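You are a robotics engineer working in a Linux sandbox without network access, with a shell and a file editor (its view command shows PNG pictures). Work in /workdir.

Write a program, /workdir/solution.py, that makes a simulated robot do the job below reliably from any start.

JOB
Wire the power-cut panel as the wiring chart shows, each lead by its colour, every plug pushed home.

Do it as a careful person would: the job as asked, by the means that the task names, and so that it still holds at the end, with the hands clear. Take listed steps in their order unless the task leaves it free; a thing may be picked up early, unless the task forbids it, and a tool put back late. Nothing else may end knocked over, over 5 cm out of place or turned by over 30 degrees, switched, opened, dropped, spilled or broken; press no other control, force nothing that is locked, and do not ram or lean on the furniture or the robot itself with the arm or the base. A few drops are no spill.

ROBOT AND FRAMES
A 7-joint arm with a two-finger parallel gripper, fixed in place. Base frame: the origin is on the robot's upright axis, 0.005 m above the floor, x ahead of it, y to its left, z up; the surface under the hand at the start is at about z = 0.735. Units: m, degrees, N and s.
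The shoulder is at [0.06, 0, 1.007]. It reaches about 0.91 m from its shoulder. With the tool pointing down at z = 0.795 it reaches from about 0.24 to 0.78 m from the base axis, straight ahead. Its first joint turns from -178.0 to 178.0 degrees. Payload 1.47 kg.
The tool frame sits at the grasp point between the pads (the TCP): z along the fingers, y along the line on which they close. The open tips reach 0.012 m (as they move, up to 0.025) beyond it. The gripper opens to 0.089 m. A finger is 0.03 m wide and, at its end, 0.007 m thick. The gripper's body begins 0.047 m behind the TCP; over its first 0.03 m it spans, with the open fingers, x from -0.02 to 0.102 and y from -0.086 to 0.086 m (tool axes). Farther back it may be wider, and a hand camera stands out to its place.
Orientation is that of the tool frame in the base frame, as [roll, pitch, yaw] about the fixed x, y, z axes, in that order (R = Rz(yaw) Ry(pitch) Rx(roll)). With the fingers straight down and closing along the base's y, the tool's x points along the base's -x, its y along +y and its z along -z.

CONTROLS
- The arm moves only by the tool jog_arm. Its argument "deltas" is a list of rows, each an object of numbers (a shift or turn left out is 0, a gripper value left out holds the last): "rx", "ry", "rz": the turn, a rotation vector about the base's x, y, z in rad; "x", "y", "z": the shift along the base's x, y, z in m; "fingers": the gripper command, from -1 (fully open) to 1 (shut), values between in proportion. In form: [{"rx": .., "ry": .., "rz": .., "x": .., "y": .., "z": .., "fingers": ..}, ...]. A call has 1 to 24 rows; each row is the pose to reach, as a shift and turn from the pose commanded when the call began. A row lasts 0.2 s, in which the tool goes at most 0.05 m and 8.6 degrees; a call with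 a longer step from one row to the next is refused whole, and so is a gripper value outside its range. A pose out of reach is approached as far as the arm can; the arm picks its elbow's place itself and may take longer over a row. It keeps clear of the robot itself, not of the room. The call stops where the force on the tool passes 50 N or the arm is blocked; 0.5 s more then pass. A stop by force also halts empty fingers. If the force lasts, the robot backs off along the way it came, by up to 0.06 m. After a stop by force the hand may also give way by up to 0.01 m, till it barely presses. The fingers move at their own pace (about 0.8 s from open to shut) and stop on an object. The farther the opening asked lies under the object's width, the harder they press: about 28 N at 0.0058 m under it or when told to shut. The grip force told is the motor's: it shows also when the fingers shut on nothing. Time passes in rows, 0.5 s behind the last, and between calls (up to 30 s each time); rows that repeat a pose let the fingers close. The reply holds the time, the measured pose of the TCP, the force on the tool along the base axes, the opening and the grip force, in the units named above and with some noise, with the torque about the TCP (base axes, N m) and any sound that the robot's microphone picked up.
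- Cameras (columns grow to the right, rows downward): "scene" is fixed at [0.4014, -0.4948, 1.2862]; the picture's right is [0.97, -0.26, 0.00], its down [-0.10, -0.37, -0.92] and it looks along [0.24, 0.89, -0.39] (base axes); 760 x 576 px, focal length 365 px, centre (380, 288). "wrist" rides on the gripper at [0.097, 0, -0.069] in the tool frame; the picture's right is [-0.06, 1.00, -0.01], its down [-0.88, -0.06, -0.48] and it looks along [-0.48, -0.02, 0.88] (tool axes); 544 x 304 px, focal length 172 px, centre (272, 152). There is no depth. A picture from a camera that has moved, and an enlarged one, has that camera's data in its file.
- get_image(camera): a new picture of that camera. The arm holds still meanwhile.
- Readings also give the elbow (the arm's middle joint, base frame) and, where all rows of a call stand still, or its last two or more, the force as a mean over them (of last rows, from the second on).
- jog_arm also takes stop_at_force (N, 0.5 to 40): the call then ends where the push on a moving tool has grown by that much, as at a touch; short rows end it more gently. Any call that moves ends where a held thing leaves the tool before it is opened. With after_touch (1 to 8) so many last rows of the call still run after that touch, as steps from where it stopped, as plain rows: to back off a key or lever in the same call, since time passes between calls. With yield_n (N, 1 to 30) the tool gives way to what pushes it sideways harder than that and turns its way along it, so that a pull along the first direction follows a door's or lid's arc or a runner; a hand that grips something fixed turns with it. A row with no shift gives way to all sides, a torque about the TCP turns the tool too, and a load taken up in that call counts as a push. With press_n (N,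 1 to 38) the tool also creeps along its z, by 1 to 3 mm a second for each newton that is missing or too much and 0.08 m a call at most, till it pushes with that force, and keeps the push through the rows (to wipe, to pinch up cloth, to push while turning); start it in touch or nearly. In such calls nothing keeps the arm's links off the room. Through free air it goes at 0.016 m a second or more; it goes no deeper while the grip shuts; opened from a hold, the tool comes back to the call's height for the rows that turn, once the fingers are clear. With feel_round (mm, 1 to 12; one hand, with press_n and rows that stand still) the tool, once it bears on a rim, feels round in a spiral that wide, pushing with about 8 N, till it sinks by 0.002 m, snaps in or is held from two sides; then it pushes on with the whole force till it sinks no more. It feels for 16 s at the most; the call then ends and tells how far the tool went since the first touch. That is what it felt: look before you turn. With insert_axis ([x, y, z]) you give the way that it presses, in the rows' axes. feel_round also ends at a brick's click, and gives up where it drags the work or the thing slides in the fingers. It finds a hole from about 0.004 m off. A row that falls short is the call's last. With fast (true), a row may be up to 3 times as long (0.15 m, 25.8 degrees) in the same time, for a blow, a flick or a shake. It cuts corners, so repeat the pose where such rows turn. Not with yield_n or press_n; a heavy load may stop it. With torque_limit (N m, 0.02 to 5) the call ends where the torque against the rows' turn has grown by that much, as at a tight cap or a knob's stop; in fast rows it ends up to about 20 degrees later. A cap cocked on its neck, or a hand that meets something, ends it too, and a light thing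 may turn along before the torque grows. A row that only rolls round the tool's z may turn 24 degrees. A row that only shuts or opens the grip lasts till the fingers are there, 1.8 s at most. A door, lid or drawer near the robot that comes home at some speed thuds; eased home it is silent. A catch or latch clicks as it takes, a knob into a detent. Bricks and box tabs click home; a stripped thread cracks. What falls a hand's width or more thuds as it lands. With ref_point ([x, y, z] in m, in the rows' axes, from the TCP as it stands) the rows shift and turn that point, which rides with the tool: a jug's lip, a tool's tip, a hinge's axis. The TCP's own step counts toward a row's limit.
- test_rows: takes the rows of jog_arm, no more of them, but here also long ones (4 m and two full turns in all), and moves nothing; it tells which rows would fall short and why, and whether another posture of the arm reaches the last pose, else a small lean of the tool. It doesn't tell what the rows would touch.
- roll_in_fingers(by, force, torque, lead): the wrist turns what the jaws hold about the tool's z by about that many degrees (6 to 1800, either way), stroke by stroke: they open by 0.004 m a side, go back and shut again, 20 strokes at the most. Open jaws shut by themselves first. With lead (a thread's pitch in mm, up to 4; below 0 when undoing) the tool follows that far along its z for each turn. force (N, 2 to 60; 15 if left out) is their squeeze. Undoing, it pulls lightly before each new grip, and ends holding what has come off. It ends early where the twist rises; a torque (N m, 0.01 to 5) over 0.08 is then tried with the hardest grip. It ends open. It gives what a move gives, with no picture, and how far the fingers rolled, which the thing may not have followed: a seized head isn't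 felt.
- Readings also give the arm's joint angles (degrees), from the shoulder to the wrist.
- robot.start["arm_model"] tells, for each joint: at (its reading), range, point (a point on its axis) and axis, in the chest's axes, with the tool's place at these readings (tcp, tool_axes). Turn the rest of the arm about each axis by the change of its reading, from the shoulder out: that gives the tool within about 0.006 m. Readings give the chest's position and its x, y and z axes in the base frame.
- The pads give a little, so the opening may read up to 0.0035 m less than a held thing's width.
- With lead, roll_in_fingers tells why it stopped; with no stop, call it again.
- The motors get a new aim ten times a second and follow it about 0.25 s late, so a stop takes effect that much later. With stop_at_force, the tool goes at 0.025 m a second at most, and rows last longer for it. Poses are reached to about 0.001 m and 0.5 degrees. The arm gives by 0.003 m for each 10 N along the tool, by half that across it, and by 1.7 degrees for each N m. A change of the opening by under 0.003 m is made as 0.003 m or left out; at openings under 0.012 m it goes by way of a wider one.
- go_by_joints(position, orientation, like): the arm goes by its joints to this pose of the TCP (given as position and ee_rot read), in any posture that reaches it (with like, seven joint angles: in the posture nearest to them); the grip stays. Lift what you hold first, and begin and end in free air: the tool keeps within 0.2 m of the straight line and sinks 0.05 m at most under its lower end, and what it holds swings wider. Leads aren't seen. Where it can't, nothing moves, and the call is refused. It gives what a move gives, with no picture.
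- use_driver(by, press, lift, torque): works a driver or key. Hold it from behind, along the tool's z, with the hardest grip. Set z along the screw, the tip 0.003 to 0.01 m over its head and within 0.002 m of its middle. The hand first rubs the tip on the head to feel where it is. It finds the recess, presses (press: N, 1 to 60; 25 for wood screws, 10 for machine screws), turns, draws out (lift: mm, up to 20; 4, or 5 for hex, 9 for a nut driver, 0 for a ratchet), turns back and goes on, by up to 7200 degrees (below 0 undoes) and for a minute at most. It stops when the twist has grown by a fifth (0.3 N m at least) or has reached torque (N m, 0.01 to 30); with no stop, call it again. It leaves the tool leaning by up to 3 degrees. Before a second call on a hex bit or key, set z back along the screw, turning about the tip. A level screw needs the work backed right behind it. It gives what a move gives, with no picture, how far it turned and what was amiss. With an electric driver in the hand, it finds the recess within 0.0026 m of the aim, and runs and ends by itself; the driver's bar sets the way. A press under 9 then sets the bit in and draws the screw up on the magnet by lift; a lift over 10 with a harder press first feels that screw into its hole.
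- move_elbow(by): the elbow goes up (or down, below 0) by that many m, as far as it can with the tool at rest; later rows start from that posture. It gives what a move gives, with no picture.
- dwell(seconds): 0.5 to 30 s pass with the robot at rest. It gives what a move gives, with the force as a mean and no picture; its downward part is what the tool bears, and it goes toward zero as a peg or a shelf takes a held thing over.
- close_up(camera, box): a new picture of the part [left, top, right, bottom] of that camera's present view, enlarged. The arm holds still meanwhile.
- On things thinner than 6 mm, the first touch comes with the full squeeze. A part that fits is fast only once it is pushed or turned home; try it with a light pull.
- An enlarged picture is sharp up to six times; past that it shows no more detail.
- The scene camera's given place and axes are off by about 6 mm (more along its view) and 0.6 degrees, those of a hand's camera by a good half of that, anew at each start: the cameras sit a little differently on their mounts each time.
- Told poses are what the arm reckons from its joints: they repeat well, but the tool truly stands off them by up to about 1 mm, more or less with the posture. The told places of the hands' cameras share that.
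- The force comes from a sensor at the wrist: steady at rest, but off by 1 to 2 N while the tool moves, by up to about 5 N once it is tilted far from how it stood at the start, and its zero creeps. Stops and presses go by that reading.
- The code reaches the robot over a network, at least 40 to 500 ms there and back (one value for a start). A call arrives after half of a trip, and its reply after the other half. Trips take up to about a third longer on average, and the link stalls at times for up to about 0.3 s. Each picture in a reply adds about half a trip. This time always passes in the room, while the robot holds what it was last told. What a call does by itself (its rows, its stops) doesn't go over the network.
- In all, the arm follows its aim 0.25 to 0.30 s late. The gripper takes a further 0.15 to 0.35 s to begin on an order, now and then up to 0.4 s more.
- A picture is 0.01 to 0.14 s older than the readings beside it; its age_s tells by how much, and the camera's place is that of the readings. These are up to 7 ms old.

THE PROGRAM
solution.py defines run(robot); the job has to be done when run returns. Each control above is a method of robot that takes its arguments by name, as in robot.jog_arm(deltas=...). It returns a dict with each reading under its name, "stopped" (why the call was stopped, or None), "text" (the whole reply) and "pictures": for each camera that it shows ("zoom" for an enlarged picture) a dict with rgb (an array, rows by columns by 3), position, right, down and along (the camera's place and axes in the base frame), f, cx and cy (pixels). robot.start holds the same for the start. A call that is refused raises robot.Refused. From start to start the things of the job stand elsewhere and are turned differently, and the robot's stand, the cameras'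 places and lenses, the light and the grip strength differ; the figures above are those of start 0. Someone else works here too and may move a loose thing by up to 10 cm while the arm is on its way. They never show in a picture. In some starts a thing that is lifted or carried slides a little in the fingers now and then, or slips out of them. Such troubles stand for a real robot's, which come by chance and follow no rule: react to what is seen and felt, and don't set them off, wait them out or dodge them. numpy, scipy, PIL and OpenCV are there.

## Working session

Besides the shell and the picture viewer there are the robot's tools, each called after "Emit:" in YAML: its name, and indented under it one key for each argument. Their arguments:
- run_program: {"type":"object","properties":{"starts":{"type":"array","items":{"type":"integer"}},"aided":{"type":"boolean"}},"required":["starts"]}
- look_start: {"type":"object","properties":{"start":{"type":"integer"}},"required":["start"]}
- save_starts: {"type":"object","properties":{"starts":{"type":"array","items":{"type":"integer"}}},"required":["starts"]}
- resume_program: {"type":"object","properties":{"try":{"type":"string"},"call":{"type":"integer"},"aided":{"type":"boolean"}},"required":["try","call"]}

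Start 0 reads:
t: 0.0
position: [0.3127, 0.4085, 1.0038]
ee_rot: [179.9, 0.1, 179.9]
wrist_force: [0.0, 0.0, 0.0]
torque: [0.0, 0.0, 0.0]
opening: 0.0888
grip_force: 0.0
joint angles: [54.8, 0.7, 3.5, 110.0, -0.1, 69.2, -121.7]
elbow: [0.09, 0.048, 1.2991]
chest position: [0.0001, 0.0, 1.0071]
chest axes: [[1.0, 0.0004, 0.0], [-0.0004, 1.0, 0.0], [0.0, 0.0, 1.0]]
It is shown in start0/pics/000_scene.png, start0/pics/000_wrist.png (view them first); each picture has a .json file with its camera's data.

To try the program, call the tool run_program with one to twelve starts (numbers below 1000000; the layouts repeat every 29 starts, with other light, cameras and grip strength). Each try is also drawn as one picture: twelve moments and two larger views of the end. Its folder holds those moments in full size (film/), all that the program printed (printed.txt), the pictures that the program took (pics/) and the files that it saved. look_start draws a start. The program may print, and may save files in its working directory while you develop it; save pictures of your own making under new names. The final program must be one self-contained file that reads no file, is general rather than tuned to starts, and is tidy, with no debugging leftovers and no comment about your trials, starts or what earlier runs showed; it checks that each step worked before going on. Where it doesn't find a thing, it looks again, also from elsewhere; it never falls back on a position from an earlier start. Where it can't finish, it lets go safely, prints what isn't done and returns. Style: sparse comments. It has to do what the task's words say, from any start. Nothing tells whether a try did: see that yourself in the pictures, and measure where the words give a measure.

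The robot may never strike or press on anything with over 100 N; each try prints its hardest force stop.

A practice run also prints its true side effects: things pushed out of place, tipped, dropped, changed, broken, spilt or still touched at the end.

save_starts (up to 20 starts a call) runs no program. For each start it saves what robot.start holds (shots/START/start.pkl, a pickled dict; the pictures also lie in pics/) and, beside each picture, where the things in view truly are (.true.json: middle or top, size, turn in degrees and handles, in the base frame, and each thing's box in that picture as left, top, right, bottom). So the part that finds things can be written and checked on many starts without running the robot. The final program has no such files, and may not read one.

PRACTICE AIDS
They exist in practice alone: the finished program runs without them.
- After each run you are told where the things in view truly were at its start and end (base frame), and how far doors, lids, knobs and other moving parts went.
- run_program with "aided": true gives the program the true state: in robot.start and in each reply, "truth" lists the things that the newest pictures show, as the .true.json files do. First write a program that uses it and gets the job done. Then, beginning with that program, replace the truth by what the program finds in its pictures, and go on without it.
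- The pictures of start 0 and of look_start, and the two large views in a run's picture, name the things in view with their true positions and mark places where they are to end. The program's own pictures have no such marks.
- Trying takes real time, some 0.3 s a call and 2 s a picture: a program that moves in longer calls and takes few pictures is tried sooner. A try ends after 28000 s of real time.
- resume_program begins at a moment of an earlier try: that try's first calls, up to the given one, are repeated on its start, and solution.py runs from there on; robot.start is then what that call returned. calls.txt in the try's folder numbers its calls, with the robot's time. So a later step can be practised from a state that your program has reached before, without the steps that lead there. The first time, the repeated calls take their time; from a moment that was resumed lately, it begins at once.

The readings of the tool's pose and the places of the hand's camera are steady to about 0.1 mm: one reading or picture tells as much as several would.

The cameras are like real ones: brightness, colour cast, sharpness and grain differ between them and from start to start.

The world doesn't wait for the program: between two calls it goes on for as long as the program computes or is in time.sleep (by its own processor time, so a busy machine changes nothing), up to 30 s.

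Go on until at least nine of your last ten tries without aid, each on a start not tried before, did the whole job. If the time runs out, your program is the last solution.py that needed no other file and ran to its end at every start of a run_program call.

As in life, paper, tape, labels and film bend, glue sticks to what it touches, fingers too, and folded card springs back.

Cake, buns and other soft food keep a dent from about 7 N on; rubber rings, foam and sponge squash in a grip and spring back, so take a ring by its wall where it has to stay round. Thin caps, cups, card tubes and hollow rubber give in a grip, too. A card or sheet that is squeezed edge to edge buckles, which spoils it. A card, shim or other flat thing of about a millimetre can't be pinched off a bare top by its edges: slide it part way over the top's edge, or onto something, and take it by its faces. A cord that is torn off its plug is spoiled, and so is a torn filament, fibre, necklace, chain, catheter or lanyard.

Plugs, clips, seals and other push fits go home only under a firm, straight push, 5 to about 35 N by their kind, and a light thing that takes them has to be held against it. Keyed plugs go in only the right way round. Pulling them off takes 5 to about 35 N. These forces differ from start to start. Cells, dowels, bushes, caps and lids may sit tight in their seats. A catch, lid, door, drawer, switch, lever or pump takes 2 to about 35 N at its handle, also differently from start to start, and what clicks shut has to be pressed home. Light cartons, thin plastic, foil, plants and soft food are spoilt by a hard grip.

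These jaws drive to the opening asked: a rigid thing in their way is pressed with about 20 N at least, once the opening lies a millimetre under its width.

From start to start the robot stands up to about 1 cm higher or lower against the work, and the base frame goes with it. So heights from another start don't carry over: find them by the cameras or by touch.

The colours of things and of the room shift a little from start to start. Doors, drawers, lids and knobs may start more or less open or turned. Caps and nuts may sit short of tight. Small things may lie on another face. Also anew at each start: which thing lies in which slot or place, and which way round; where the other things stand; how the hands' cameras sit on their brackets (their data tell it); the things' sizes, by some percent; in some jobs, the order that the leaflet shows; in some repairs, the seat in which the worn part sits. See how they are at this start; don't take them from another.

```bash
cd /workdir && ls -laR . | head -50 && cat start0/pics/*.json; nproc; python3 -V
```

```text
.:
total 16
drwxr-xr-x  4 agent agent 4096 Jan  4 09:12 .
drwxr-xr-x 22 root  root  4096 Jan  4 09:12 ..
drwxr-xr-x  2 agent agent 4096 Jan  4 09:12 pics
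drwxr-xr-x  3 agent agent 4096 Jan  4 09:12 start0

./pics:
total 8
drwxr-xr-x 2 agent agent 4096 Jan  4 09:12 .
drwxr-xr-x 4 agent agent 4096 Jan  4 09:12 ..

./start0:
total 12
drwxr-xr-x 3 agent agent 4096 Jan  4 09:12 .
drwxr-xr-x 4 agent agent 4096 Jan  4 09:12 ..
drwxr-xr-x 2 agent agent 4096 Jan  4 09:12 pics

./start0/pics:
total 908
drwxr-xr-x 2 agent agent   4096 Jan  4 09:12 .
drwxr-xr-x 3 agent agent   4096 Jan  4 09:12 ..
-rw-r--r-- 1 agent agent    198 Jan  1  1970 000_scene.json
-rw-r--r-- 1 agent agent 654428 Jan  1  1970 000_scene.png
-rw-r--r-- 1 agent agent    197 Jan  1  1970 000_wrist.json
-rw-r--r-- 1 agent agent 257295 Jan  1  1970 000_wrist.png
{"position": [0.4014, -0.4948, 1.2862], "right": [0.9666, -0.2563, 0.0], "down": [-0.0992, -0.3742, -0.922], "along": [0.2363, 0.8912, -0.3872], "f": 365.1, "cx": 380.0, "cy": 288.0, "age_s": 0.054}{"position": [0.218, 0.4089, 1.0737], "right": [0.0613, 0.998, 0.0165], "down": [0.8743, -0.0617, 0.4814], "along": [0.4814, -0.0151, -0.8764], "f": 171.5, "cx": 272.0, "cy": 152.0, "age_s": 0.026}2
Python 3.13.15
```

View /workdir/start0/pics/000_scene.png

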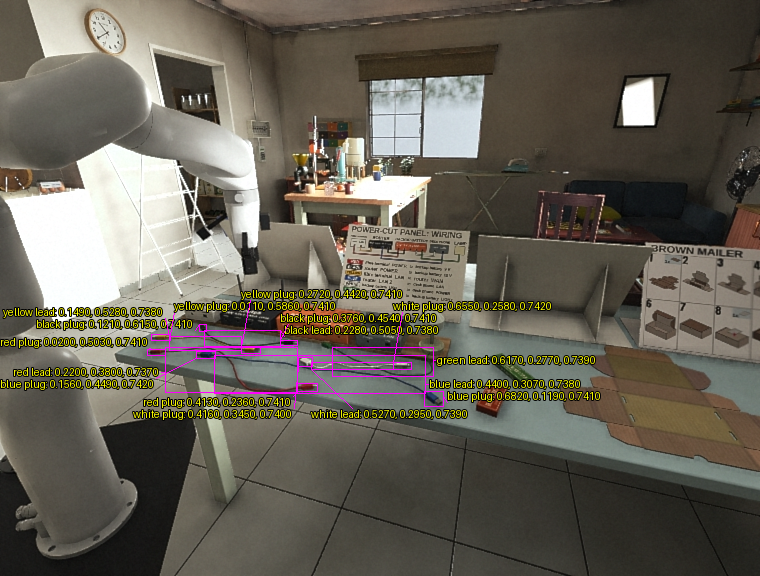

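View /workdir/start0/pics/000_wrist.png

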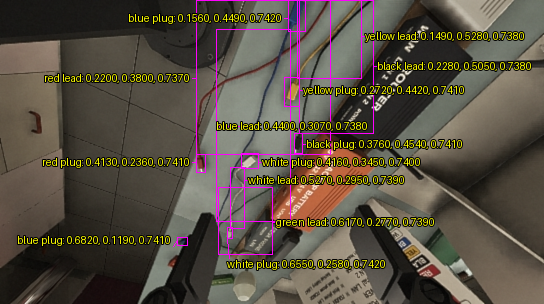

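Emit:
save_starts:
  starts: [0,1,2,3,4,5,6,7,8,9,10,11]

```text
shots/0: start.pkl, pics/000_scene.true.json, pics/000_wrist.true.json
shots/1: start.pkl, pics/000_scene.true.json, pics/000_wrist.true.json
shots/2: start.pkl, pics/000_scene.true.json, pics/000_wrist.true.json
shots/3: start.pkl, pics/000_scene.true.json, pics/000_wrist.true.json
shots/4: start.pkl, pics/000_scene.true.json, pics/000_wrist.true.json
shots/5: start.pkl, pics/000_scene.true.json, pics/000_wrist.true.json
shots/6: start.pkl, pics/000_scene.true.json, pics/000_wrist.true.json
shots/7: start.pkl, pics/000_scene.true.json, pics/000_wrist.true.json
shots/8: start.pkl, pics/000_scene.true.json, pics/000_wrist.true.json
shots/9: start.pkl, pics/000_scene.true.json, pics/000_wrist.true.json
shots/10: start.pkl, pics/000_scene.true.json, pics/000_wrist.true.json
shots/11: start.pkl, pics/000_scene.true.json, pics/000_wrist.true.json
```

```bash
cd /workdir && ls -R shots/0 && python3 -c "
import json
for c in ['scene','wrist']:
    d=json.load(open(f'shots/0/pics/000_{c}.true.json'))
    print(type(d))
    for x in (d if isinstance(d,list) else d.items()): print(x)
import pickle
s=pickle.load(open('shots/0/start.pkl','rb'))
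for k,v in s.items():
    if k!='pictures': print(k,v)
print({k:list(v) for k,v in s['pictures'].items()})
"; pip list 2>/dev/null; free -g
```

```text
shots/0:
pics
start.pkl

shots/0/pics:
000_scene.json
000_scene.png
000_scene.true.json
000_wrist.json
000_wrist.png
000_wrist.true.json
<class 'dict'>
('time_s', 0.0)
('things', [{'name': 'red lead', 'centre': [0.22, 0.38, 0.737], 'corners': [[0.041, 0.499, 0.741], [0.391, 0.239, 0.741], [0.391, 0.239, 0.741], [0.041, 0.499, 0.741]], 'top_z': 0.741, 'box': [165, 347, 297, 392]}, {'name': 'red plug', 'centre': [0.02, 0.503, 0.741], 'size': [0.012, 0.012, 0.048], 'yaw': 79.0, 'tilt': 90, 'foot_top_z': [0.735, 0.747], 'box': [147, 349, 165, 355]}, {'name': 'red plug', 'centre': [0.413, 0.236, 0.741], 'size': [0.012, 0.012, 0.048], 'yaw': -96.0, 'tilt': 90, 'foot_top_z': [0.735, 0.747], 'box': [297, 383, 317, 391]}, {'name': 'black lead', 'centre': [0.228, 0.505, 0.738], 'corners': [[0.13, 0.595, 0.741], [0.13, 0.595, 0.741], [0.355, 0.458, 0.741], [0.355, 0.458, 0.741]], 'top_z': 0.741, 'box': [204, 330, 280, 346]}, {'name': 'black plug', 'centre': [0.121, 0.615, 0.741], 'size': [0.012, 0.012, 0.048], 'yaw': 24.0, 'tilt': 90, 'foot_top_z': [0.735, 0.747], 'box': [199, 324, 206, 331]}, {'name': 'black plug', 'centre': [0.376, 0.454, 0.741], 'size': [0.012, 0.012, 0.048], 'yaw': -101.0, 'tilt': 90, 'foot_top_z': [0.735, 0.747], 'box': [280, 340, 297, 345]}, {'name': 'yellow lead', 'centre': [0.149, 0.528, 0.738], 'corners': [[0.034, 0.58, 0.742], [0.034, 0.58, 0.742], [0.25, 0.451, 0.741], [0.25, 0.451, 0.741]], 'top_z': 0.742, 'box': [169, 336, 241, 350]}, {'name': 'yellow plug', 'centre': [0.011, 0.586, 0.741], 'size': [0.015, 0.013, 0.051], 'yaw': 75.0, 'tilt': 90, 'foot_top_z': [0.735, 0.748], 'box': [151, 334, 170, 340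]}, {'name': 'yellow plug', 'centre': [0.272, 0.442, 0.741], 'size': [0.015, 0.013, 0.051], 'yaw': -113.0, 'tilt': 90, 'foot_top_z': [0.735, 0.748], 'box': [241, 346, 260, 353]}, {'name': 'blue lead', 'centre': [0.44, 0.307, 0.738], 'corners': [[0.177, 0.438, 0.743], [0.177, 0.438, 0.743], [0.673, 0.141, 0.742], [0.673, 0.141, 0.742]], 'top_z': 0.743, 'box': [214, 355, 425, 393]}, {'name': 'blue plug', 'centre': [0.156, 0.449, 0.742], 'size': [0.015, 0.013, 0.051], 'yaw': 63.0, 'tilt': 87, 'foot_top_z': [0.734, 0.75], 'box': [196, 351, 215, 358]}, {'name': 'blue plug', 'centre': [0.682, 0.119, 0.741], 'size': [0.015, 0.013, 0.051], 'yaw': -157.0, 'tilt': 90, 'foot_top_z': [0.735, 0.748], 'box': [424, 391, 443, 406]}, {'name': 'white lead', 'centre': [0.527, 0.295, 0.739], 'corners': [[0.429, 0.328, 0.74], [0.432, 0.324, 0.74], [0.634, 0.264, 0.742], [0.634, 0.264, 0.742]], 'top_z': 0.742, 'box': [311, 362, 393, 369]}, {'name': 'white plug', 'centre': [0.416, 0.345, 0.74], 'size': [0.017, 0.01, 0.047], 'yaw': 39.0, 'tilt': 90, 'foot_top_z': [0.735, 0.745], 'box': [298, 357, 312, 366]}, {'name': 'white plug', 'centre': [0.655, 0.258, 0.742], 'size': [0.012, 0.012, 0.048], 'yaw': -107.0, 'tilt': 88, 'foot_top_z': [0.735, 0.749], 'box': [393, 362, 411, 369]}, {'name': 'green lead', 'centre': [0.617, 0.277, 0.739], 'corners': [[0.493, 0.393, 0.741], [0.493, 0.393, 0.741], [0.712, 0.214, 0.737], [0.736, 0.274, 0.755]], 'top_z': 0.755, 'box': [332, 347, 433, 376]}])
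<class 'dict'>
('time_s', 0.0)
('things', [{'name': 'red lead', 'centre': [0.22, 0.38, 0.737], 'corners': [[0.041, 0.499, 0.741], [0.391, 0.239, 0.741], [0.391, 0.239, 0.741], [0.041, 0.499, 0.741]], 'top_z': 0.741, 'box': [196, 0, 330, 154]}, {'name': 'red plug', 'centre': [0.02, 0.503, 0.741], 'size': [0.012, 0.012, 0.048], 'yaw': 79.0, 'tilt': 90, 'foot_top_z': [0.735, 0.747]}, {'name': 'red plug', 'centre': [0.413, 0.236, 0.741], 'size': [0.012, 0.012, 0.048], 'yaw': -96.0, 'tilt': 90, 'foot_top_z': [0.735, 0.747], 'box': [196, 154, 205, 172]}, {'name': 'black lead', 'centre': [0.228, 0.505, 0.738], 'corners': [[0.13, 0.595, 0.741], [0.13, 0.595, 0.741], [0.355, 0.458, 0.741], [0.355, 0.458, 0.741]], 'top_z': 0.741, 'box': [299, 0, 373, 133]}, {'name': 'black plug', 'centre': [0.121, 0.615, 0.741], 'size': [0.012, 0.012, 0.048], 'yaw': 24.0, 'tilt': 90, 'foot_top_z': [0.735, 0.747]}, {'name': 'black plug', 'centre': [0.376, 0.454, 0.741], 'size': [0.012, 0.012, 0.048], 'yaw': -101.0, 'tilt': 90, 'foot_top_z': [0.735, 0.747], 'box': [294, 133, 302, 153]}, {'name': 'yellow lead', 'centre': [0.149, 0.528, 0.738], 'corners': [[0.034, 0.58, 0.742], [0.034, 0.58, 0.742], [0.25, 0.451, 0.741], [0.25, 0.451, 0.741]], 'top_z': 0.742, 'box': [297, 0, 361, 78]}, {'name': 'yellow plug', 'centre': [0.011, 0.586, 0.741], 'size': [0.015, 0.013, 0.051], 'yaw': 75.0, 'tilt': 90, 'foot_top_z': [0.735, 0.748]}, {'name': 'yellow plug', 'centre': [0.272, 0.442, 0.741], 'size': [0.015, 0.013, 0.051], 'yaw': -113.0, 'tilt': 90, 'foot_top_z': [0.735, 0.748], 'box': [284, 77, 299, 106]}, {'name': 'blue lead', 'centre': [0.44, 0.307, 0.738], 'corners': [[0.177, 0.438, 0.743], [0.177, 0.438, 0.743], [0.673, 0.141, 0.742], [0.673, 0.141, 0.742]], 'top_z': 0.743, 'box': [216, 29, 290, 221]}, {'name':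 'blue plug', 'centre': [0.156, 0.449, 0.742], 'size': [0.015, 0.013, 0.051], 'yaw': 63.0, 'tilt': 87, 'foot_top_z': [0.734, 0.75], 'box': [288, 0, 305, 31]}, {'name': 'blue plug', 'centre': [0.682, 0.119, 0.741], 'size': [0.015, 0.013, 0.051], 'yaw': -157.0, 'tilt': 90, 'foot_top_z': [0.735, 0.748], 'box': [177, 237, 187, 245]}, {'name': 'white lead', 'centre': [0.527, 0.295, 0.739], 'corners': [[0.429, 0.328, 0.74], [0.432, 0.324, 0.74], [0.634, 0.264, 0.742], [0.634, 0.264, 0.742]], 'top_z': 0.742, 'box': [230, 167, 244, 228]}, {'name': 'white plug', 'centre': [0.416, 0.345, 0.74], 'size': [0.017, 0.01, 0.047], 'yaw': 39.0, 'tilt': 90, 'foot_top_z': [0.735, 0.745], 'box': [241, 153, 258, 168]}, {'name': 'white plug', 'centre': [0.655, 0.258, 0.742], 'size': [0.012, 0.012, 0.048], 'yaw': -107.0, 'tilt': 88, 'foot_top_z': [0.735, 0.749], 'box': [227, 227, 232, 238]}, {'name': 'green lead', 'centre': [0.617, 0.277, 0.739], 'corners': [[0.493, 0.393, 0.741], [0.493, 0.393, 0.741], [0.712, 0.214, 0.737], [0.736, 0.274, 0.755]], 'top_z': 0.755, 'box': [218, 187, 272, 254]}])
stopped None
text t: 0.0
position: [0.3127, 0.4085, 1.0038]
ee_rot: [179.9, 0.1, 179.9]
wrist_force: [0.0, 0.0, 0.0]
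torque: [0.0, 0.0, 0.0]
opening: 0.0888
grip_force: 0.0
joint angles: [54.8, 0.7, 3.5, 110.0, -0.1, 69.2, -121.7]
elbow: [0.09, 0.048, 1.2991]
chest position: [0.0001, 0.0, 1.0071]
chest axes: [[1.0, 0.0004, 0.0], [-0.0004, 1.0, 0.0], [0.0, 0.0, 1.0]]
t 0.0
position [0.3127, 0.4085, 1.0038]
ee_rot [179.9, 0.1, 179.9]
wrist_force [0.0, 0.0, 0.0]
torque [0.0, 0.0, 0.0]
opening 0.0888
grip_force 0.0
joint angles [54.8, 0.7, 3.5, 110.0, -0.1, 69.2, -121.7]
elbow [0.09, 0.048, 1.2991]
chest position [0.0001, 0.0, 1.0071]
chest axes [[1.0, 0.0004, 0.0], [-0.0004, 1.0, 0.0], [0.0, 0.0, 1.0]]
arm_model {'at': [54.77, 0.68, 3.48, 110.03, -0.05, 69.19, -121.66], 'range': [[-175.0, 175.0], [-116.0, 118.0], [-175.0, 175.0], [-3.0, 181.0], [-175.0, 175.0], [-95.0, 178.0], [-175.0, 175.0]], 'point': [[0.06, 0.0, 0.0], [0.06, 0.0, 0.0], [0.062, 0.0029, 0.293], [0.0896, 0.0475, 0.2924], [0.2726, 0.3432, 0.2437], [0.2726, 0.3432, 0.2437], [0.3127, 0.408, 0.1468]], 'axis': [[0.0, 0.0, 1.0], [-0.8169, 0.5768, 0.0], [0.0069, 0.0097, 0.9999], [-0.8504, 0.5262, 0.0007], [0.4919, 0.7955, -0.3537], [-0.8505, 0.5259, -0.0001], [0.001, 0.0014, -1.0]], 'slides': [False, False, False, False, False, False, False], 'tcp': [0.3128, 0.4082, -0.003], 'tool_axes': [[-1.0, 0.0013, -0.001], [0.0013, 1.0, 0.0014], [0.001, 0.0014, -1.0]]}
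{'scene': ['position', 'right', 'down', 'along', 'f', 'cx', 'cy', 'age_s', 'rgb'], 'wrist': ['position', 'right', 'down', 'along', 'f', 'cx', 'cy', 'age_s', 'rgb']}
               total        used        free      shared  buff/cache   available
Mem:               3           0           3           0           0           3
Swap:              0           0           0
```

View /workdir/pics/m1.png

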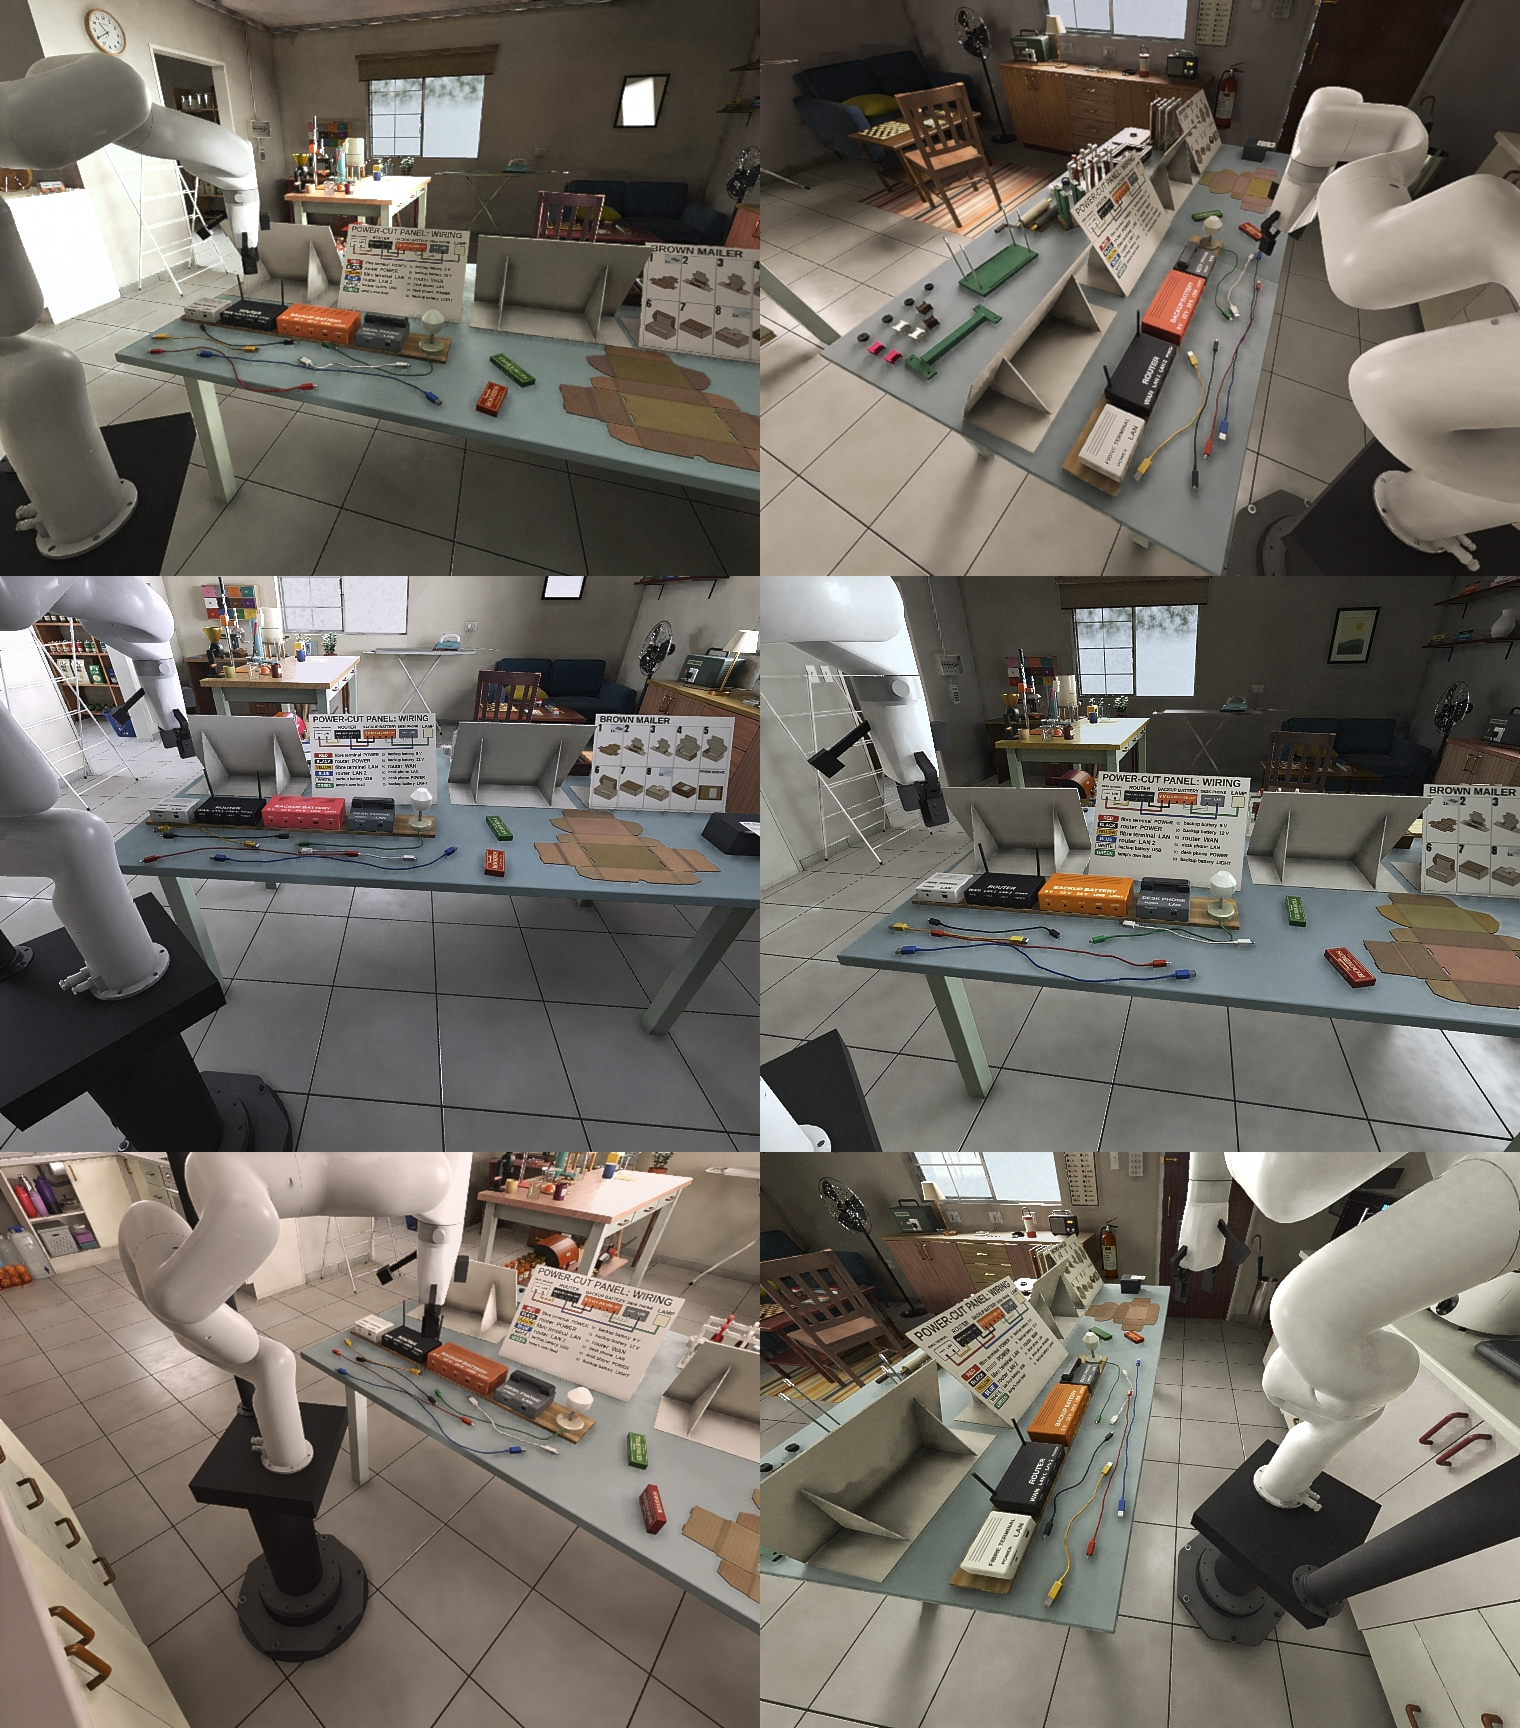

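View /workdir/pics/m2.png

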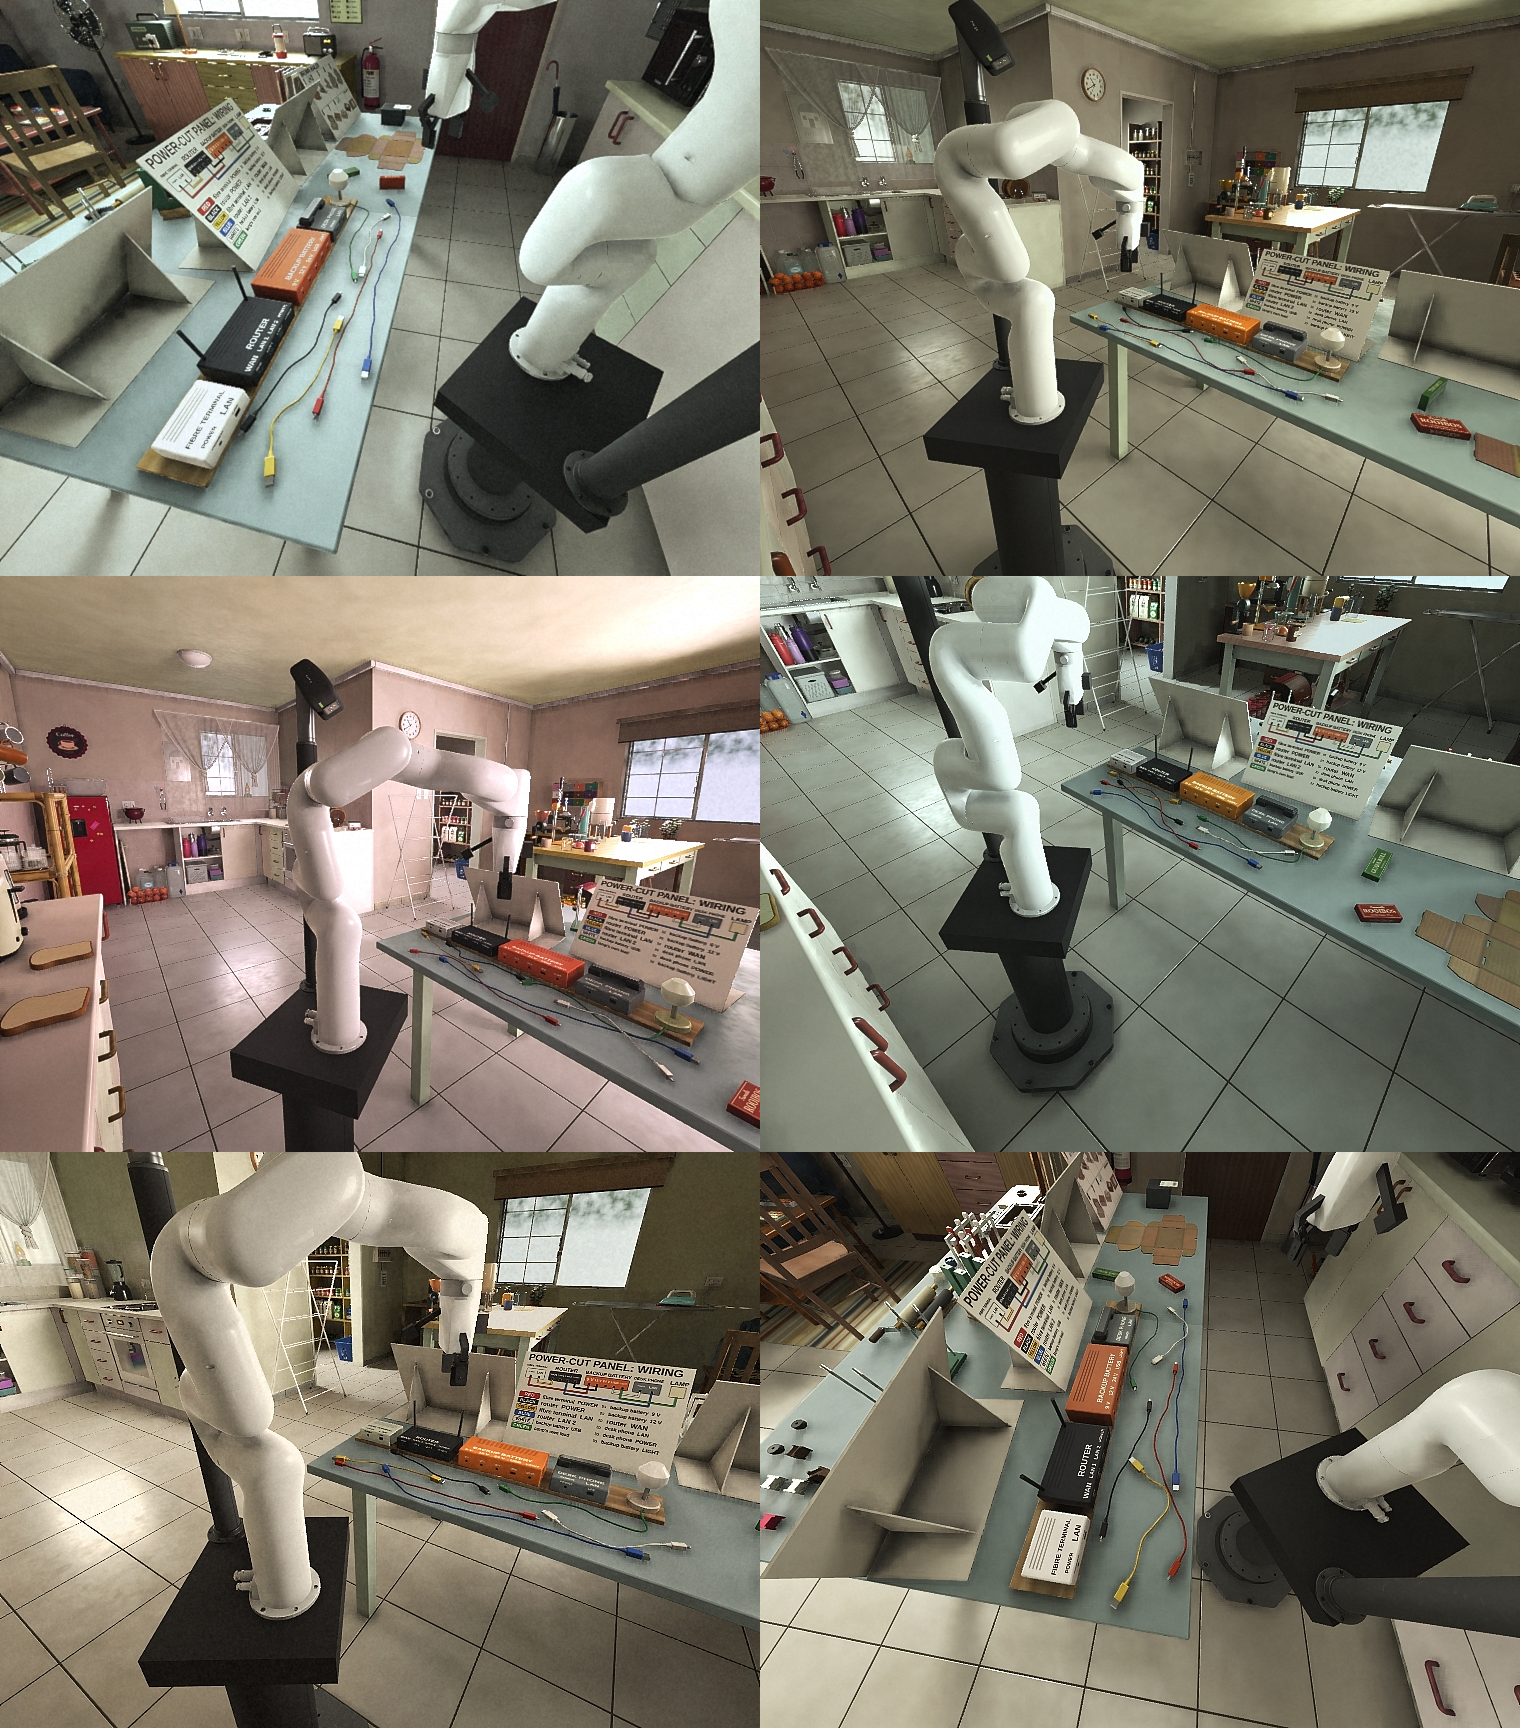

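View /workdir/pics/m3.png

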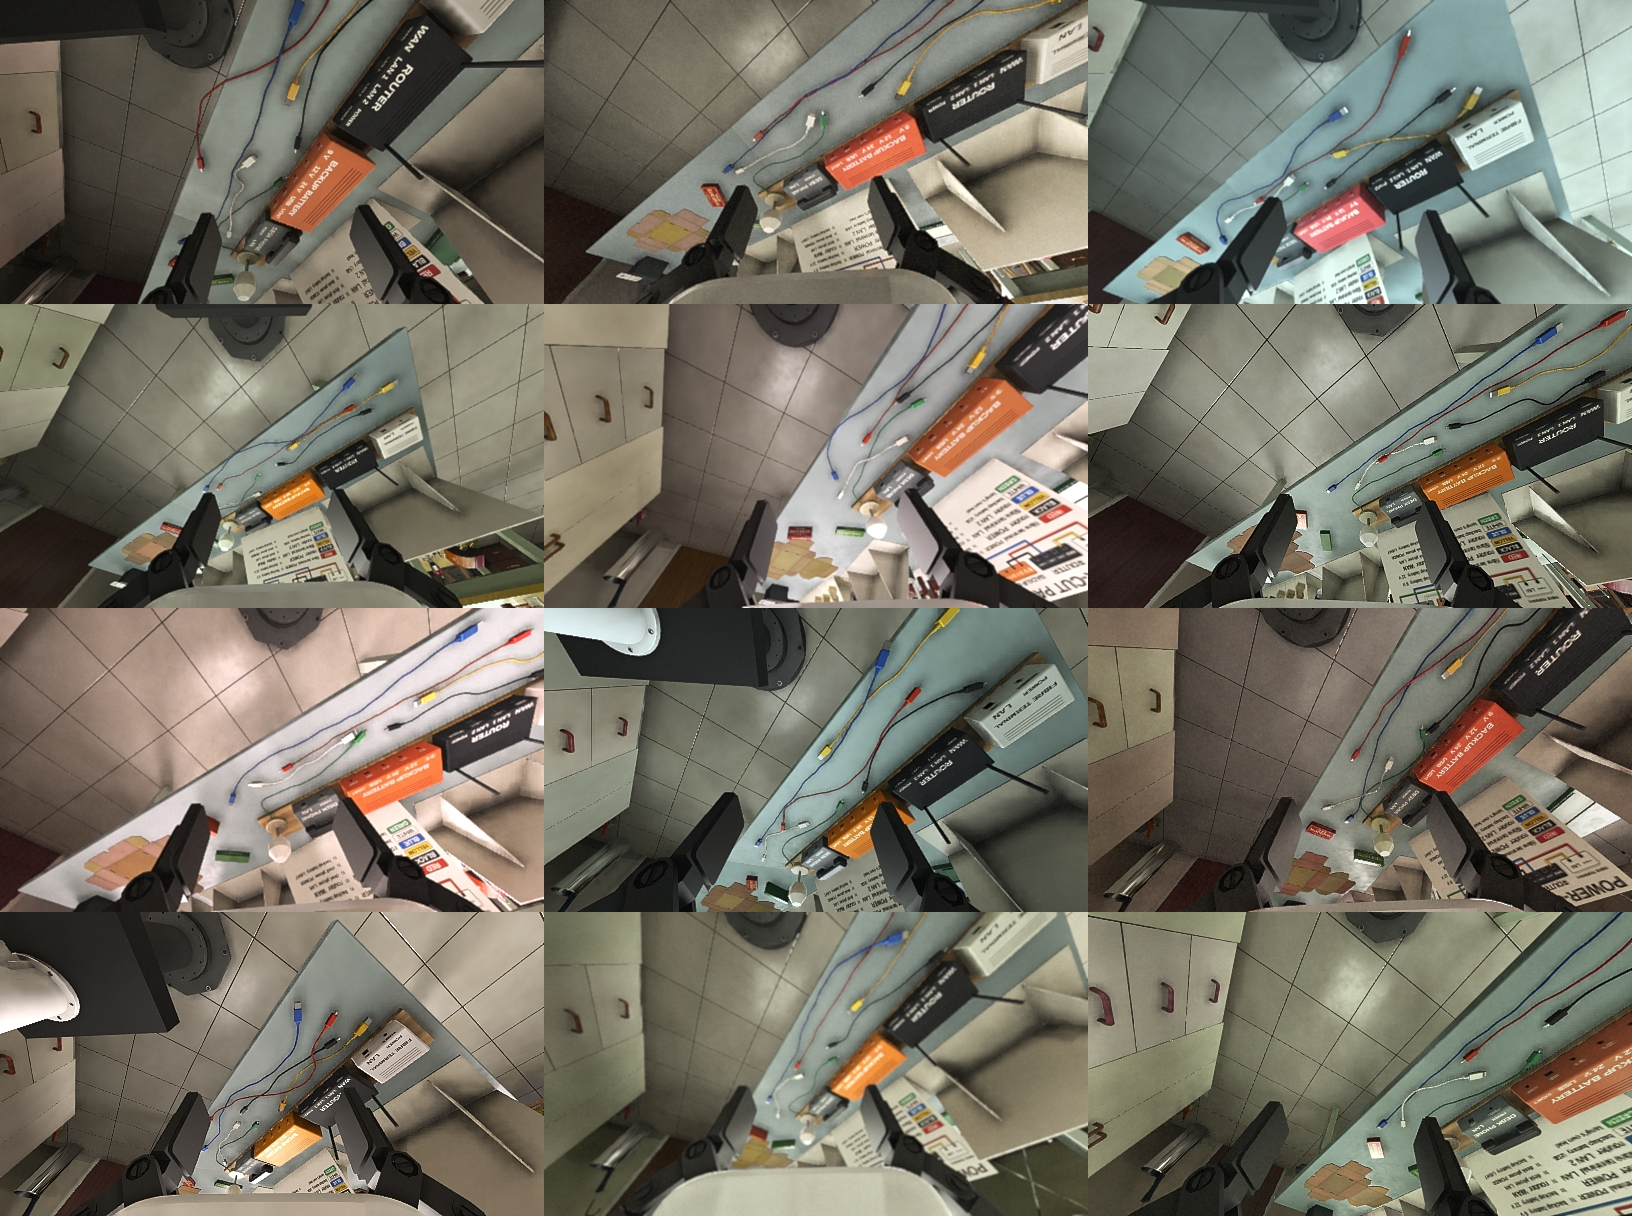

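Emit:
save_starts:
  starts: [12,13,14,15,16,17,18,19,20,21,22,23,24,25,26,27,28]

```text
shots/12: start.pkl, pics/000_scene.true.json, pics/000_wrist.true.json
shots/13: start.pkl, pics/000_scene.true.json, pics/000_wrist.true.json
shots/14: start.pkl, pics/000_scene.true.json, pics/000_wrist.true.json
shots/15: start.pkl, pics/000_scene.true.json, pics/000_wrist.true.json
shots/16: start.pkl, pics/000_scene.true.json, pics/000_wrist.true.json
shots/17: start.pkl, pics/000_scene.true.json, pics/000_wrist.true.json
shots/18: start.pkl, pics/000_scene.true.json, pics/000_wrist.true.json
shots/19: start.pkl, pics/000_scene.true.json, pics/000_wrist.true.json
shots/20: start.pkl, pics/000_scene.true.json, pics/000_wrist.true.json
shots/21: start.pkl, pics/000_scene.true.json, pics/000_wrist.true.json
shots/22: start.pkl, pics/000_scene.true.json, pics/000_wrist.true.json
shots/23: start.pkl, pics/000_scene.true.json, pics/000_wrist.true.json
shots/24: start.pkl, pics/000_scene.true.json, pics/000_wrist.true.json
shots/25: start.pkl, pics/000_scene.true.json, pics/000_wrist.true.json
shots/26: start.pkl, pics/000_scene.true.json, pics/000_wrist.true.json
shots/27: start.pkl, pics/000_scene.true.json, pics/000_wrist.true.json
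shots/28: start.pkl, pics/000_scene.true.json, pics/000_wrist.true.json
```

```bash
cd /workdir && cat > tools_ov.py <<'E'
import json,pickle,numpy as np
from scipy.spatial.transform import Rotation as Ro
np.set_printoptions(precision=3,suppress=True,linewidth=200)
names=set()
for i in range(29):
    s=pickle.load(open(f'shots/{i}/start.pkl','rb'))
    R=Ro.from_euler('xyz',s['ee_rot'],degrees=True).as_matrix()
    w=s['pictures']['wrist'];c=s['pictures']['scene']
    print(i,s['position'],s['ee_rot'],'W',R.T@(np.array(w['position'])-s['position']),R.T@w['along'],R.T@w['right'],w['f'],w['rgb'].shape[:2],'S',np.array(c['position']),c['f'])
    for cam in ['scene','wrist']:
        for t in json.load(open(f'shots/{i}/pics/000_{cam}.true.json'))['things']: names.add(t['name'])
print(names)
E
python3 tools_ov.py
```

```text
0 [0.3127, 0.4085, 1.0038] [179.9, 0.1, 179.9] W [ 0.095  0.    -0.07 ] [-0.48  -0.016  0.877] [-0.06   0.998 -0.015] 171.5 (304, 544) S [ 0.401 -0.495  1.286] 365.1
1 [0.529, -0.0713, 1.0416] [-180.0, 0.0, -179.9] W [ 0.084  0.005 -0.065] [-0.566 -0.012  0.824] [-0.069  0.997 -0.033] 155.4 (304, 544) S [0.223 0.498 1.455] 318.3
2 [0.3321, 0.3001, 1.0175] [-180.0, 0.0, 180.0] W [ 0.087  0.005 -0.064] [-0.467 -0.017  0.884] [0.062 0.997 0.052] 165.5 (304, 544) S [ 0.053 -0.646  1.286] 383.7
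3 [0.3743, 0.1153, 1.1203] [179.8, -0.1, 179.9] W [ 0.09  -0.001 -0.068] [-0.515  0.012  0.857] [-0.021  0.999 -0.027] 143.9 (304, 544) S [ 0.224 -0.496  1.3  ] 372.2
4 [0.3808, 0.0903, 1.0814] [180.0, 0.0, -179.9] W [ 0.092 -0.002 -0.068] [-0.528 -0.065  0.847] [-0.115  0.993  0.004] 162.4 (304, 544) S [ 0.399 -0.646  1.446] 391.0
5 [0.4347, -0.0339, 1.1021] [180.0, 0.0, 180.0] W [ 0.094  0.003 -0.069] [-0.515 -0.001  0.857] [0.036 0.999 0.023] 163.1 (304, 544) S [0.053 0.497 1.294] 254.7
6 [0.4482, -0.1146, 1.0487] [-180.0, 0.0, -180.0] W [ 0.085 -0.004 -0.065] [-0.469  0.06   0.881] [-0.004  0.998 -0.07 ] 161.4 (304, 544) S [0.053 0.497 1.298] 315.9
7 [0.2171, 0.3311, 1.0095] [-179.9, 0.1, 179.9] W [ 0.084  0.003 -0.066] [-0.478  0.007  0.878] [0.06  0.998 0.025] 154.5 (304, 544) S [ 0.399 -0.644  1.285] 354.6
8 [0.3936, 0.2434, 1.0575] [180.0, 0.0, 179.9] W [ 0.085 -0.001 -0.069] [-0.516 -0.004  0.856] [-0.034  0.999 -0.016] 165.3 (304, 544) S [ 0.398 -0.645  1.284] 353.8
9 [0.0969, 0.4626, 1.0392] [-180.0, 0.0, 180.0] W [ 0.087  0.006 -0.064] [-0.568 -0.037  0.822] [-0.05   0.999  0.01 ] 172.4 (304, 544) S [ 0.4   -0.646  1.457] 377.7
10 [0.3883, 0.251, 1.0771] [179.6, -0.2, 179.9] W [ 0.093  0.005 -0.069] [-0.582  0.022  0.813] [ 0.009  1.    -0.021] 145.0 (304, 544) S [ 0.22  -0.495  1.29 ] 370.7
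11 [0.4432, -0.0308, 1.033] [180.0, 0.1, 180.0] W [ 0.091  0.005 -0.065] [-0.51  -0.052  0.859] [0.047 0.995 0.088] 161.7 (304, 544) S [0.053 0.499 1.296] 254.7
12 [0.4409, 0.0664, 1.071] [180.0, 0.0, -180.0] W [ 0.085  0.    -0.066] [-0.556 -0.032  0.83 ] [-0.075  0.997 -0.012] 154.0 (304, 544) S [ 0.054 -0.497  1.294] 301.5
13 [0.4613, -0.0047, 1.0245] [-180.0, 0.1, 179.9] W [ 0.082 -0.001 -0.063] [-0.477 -0.033  0.878] [0.041 0.997 0.06 ] 152.5 (304, 544) S [ 0.222 -0.646  1.458] 395.2
14 [0.1349, 0.3758, 1.0203] [-180.0, 0.0, 180.0] W [ 0.087  0.002 -0.065] [-0.572  0.008  0.82 ] [0.04  0.999 0.018] 176.1 (304, 544) S [ 0.218 -0.646  1.458] 283.5
15 [0.4239, -0.0845, 1.0264] [-180.0, 0.1, 180.0] W [ 0.092 -0.005 -0.067] [-0.457  0.029  0.889] [0.075 0.997 0.006] 140.9 (304, 544) S [ 0.054 -0.646  1.295] 311.1
16 [0.3831, 0.2595, 1.1095] [179.9, 0.1, -179.9] W [ 0.081 -0.    -0.064] [-0.507 -0.003  0.862] [0.087 0.995 0.055] 158.9 (304, 544) S [ 0.053 -0.496  1.445] 367.9
17 [0.3742, -0.2737, 1.0864] [-179.9, -0.1, 179.8] W [ 0.084  0.006 -0.063] [-0.458 -0.049  0.888] [-0.083  0.997  0.012] 143.0 (304, 544) S [0.054 0.497 1.285] 342.8
18 [0.4243, -0.1986, 1.0144] [180.0, 0.0, -180.0] W [ 0.083 -0.003 -0.065] [-0.559 -0.02   0.829] [0.04  0.998 0.052] 143.6 (304, 544) S [0.051 0.496 1.282] 298.2
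19 [0.1768, 0.3899, 1.0976] [180.0, 0.0, 180.0] W [ 0.085 -0.003 -0.066] [-0.515 -0.01   0.857] [-0.076  0.997 -0.034] 142.7 (304, 544) S [ 0.052 -0.645  1.294] 361.4
20 [0.4226, -0.0807, 1.0485] [180.0, 0.0, 180.0] W [ 0.088 -0.004 -0.067] [-0.587 -0.06   0.807] [-0.062  0.998  0.029] 145.6 (304, 544) S [ 0.222 -0.645  1.3  ] 303.0
21 [0.392, 0.004, 1.0855] [-180.0, 0.0, -179.9] W [ 0.084 -0.004 -0.065] [-0.533  0.017  0.846] [ 0.019  1.    -0.008] 144.1 (304, 544) S [ 0.401 -0.495  1.29 ] 292.9
22 [0.3811, -0.024, 1.1189] [180.0, 0.0, 179.9] W [ 0.087  0.001 -0.068] [-0.566 -0.06   0.822] [-0.107  0.994 -0.   ] 165.4 (304, 544) S [ 0.401 -0.645  1.454] 388.8
23 [0.4866, 0.058, 1.0115] [-179.9, 0.0, 179.9] W [ 0.09   0.003 -0.064] [-0.545 -0.044  0.837] [-0.01   0.999  0.046] 159.2 (304, 544) S [ 0.22  -0.644  1.444] 331.1
24 [0.4047, 0.2242, 1.0393] [-180.0, -0.1, 179.9] W [ 0.091 -0.006 -0.068] [-0.508  0.055  0.86 ] [-0.024  0.997 -0.078] 174.0 (304, 544) S [ 0.223 -0.495  1.288] 304.8
25 [0.1539, 0.4, 1.1138] [-180.0, 0.0, 180.0] W [ 0.093  0.006 -0.068] [-0.518  0.002  0.856] [-0.017  1.    -0.013] 139.7 (304, 544) S [ 0.4   -0.645  1.287] 367.3
26 [0.4142, -0.0765, 1.0467] [-180.0, 0.0, 180.0] W [ 0.085  0.005 -0.067] [-0.497  0.042  0.867] [-0.062  0.995 -0.083] 159.2 (304, 544) S [0.4   0.497 1.45 ] 309.9
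27 [0.3914, 0.2464, 1.0439] [-180.0, 0.0, -180.0] W [ 0.093 -0.006 -0.069] [-0.442 -0.003  0.897] [-0.006  1.     0.001] 153.4 (304, 544) S [ 0.223 -0.646  1.291] 315.5
28 [0.2985, 0.3643, 1.0766] [-180.0, 0.0, 179.9] W [ 0.085 -0.004 -0.069] [-0.511  0.037  0.859] [ 0.043  0.999 -0.017] 172.1 (304, 544) S [ 0.4   -0.645  1.286] 298.4
{'yellow lead', 'green lead', 'red lead', 'blue plug', 'yellow plug', 'black plug', 'black lead', 'blue lead', 'white lead', 'red plug', 'white plug', 'green plug'}
```

```bash
cd /workdir && cat > dev.py <<'E'
import json,pickle,numpy as np,cv2
from scipy.spatial.transform import Rotation as Ro
np.set_printoptions(precision=4,suppress=True,linewidth=200)
def proj(c,P):
    d=np.asarray(P,float)-c['position']
    z=d@np.array(c['along'])
    return np.stack([c['cx']+c['f']*(d@np.array(c['right']))/z,c['cy']+c['f']*(d@np.array(c['down']))/z],-1),z
def ray(c,u,v):
    return np.array(c['along'])+np.array(c['right'])*(u-c['cx'])/c['f']+np.array(c['down'])*(v-c['cy'])/c['f']
def back(c,u,v,z):
    d=ray(c,u,v);p=np.array(c['position']);return p+d*(z-p[2])/d[2]
def ortho(c,o,ex,ey,w,h,res):
    X,Y=np.meshgrid(np.arange(w)*res,np.arange(h)*res)
    P=np.array(o)+X[...,None]*np.array(ex)+Y[...,None]*np.array(ey)
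    uv,z=proj(c,P);uv[z<0.01]=-1e4
    uv=uv.astype(np.float32)-0.5
    return cv2.remap(np.ascontiguousarray(c['rgb']),uv[...,0],uv[...,1],cv2.INTER_CUBIC)
def start(i): return pickle.load(open(f'shots/{i}/start.pkl','rb'))
def truth(i):
    out=[]
    for cam in ['scene','wrist']:
        for t in json.load(open(f'shots/{i}/pics/000_{cam}.true.json'))['things']:
            if not any(t['name']==o['name'] and t['centre']==o['centre'] for o in out): out.append(t)
    return out
def load(path):
    c=json.load(open(path.replace('.png','.json')));c['rgb']=cv2.imread(path)[...,::-1].copy()
    for k in ['position','right','down','along']: c[k]=np.array(c[k])
    return c
def save(n,rgb): cv2.imwrite('pics/'+n+'.png',np.ascontiguousarray(rgb[...,::-1]) if rgb.ndim==3 else rgb)
E
python3 - <<'E'
from dev import *
ims=[]
for i in range(29):
    s=start(i)
    im=ortho(s['pictures']['scene'],[-0.3,0.9,0.745],[1,0,0],[0,-1,0],325,400,0.004)
    cv2.circle(im,(75,225),4,(255,0,0),-1);cv2.circle(im,(75,225),195,(255,0,0),1)
    cv2.putText(im,str(i),(5,20),0,0.7,(255,255,0),2)
    ims.append(im)
ims.append(ims[0]*0)
save('m1',np.vstack([np.hstack(ims[i*6:i*6+6]) for i in range(5)]))
E
```

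```text
(no output)
```

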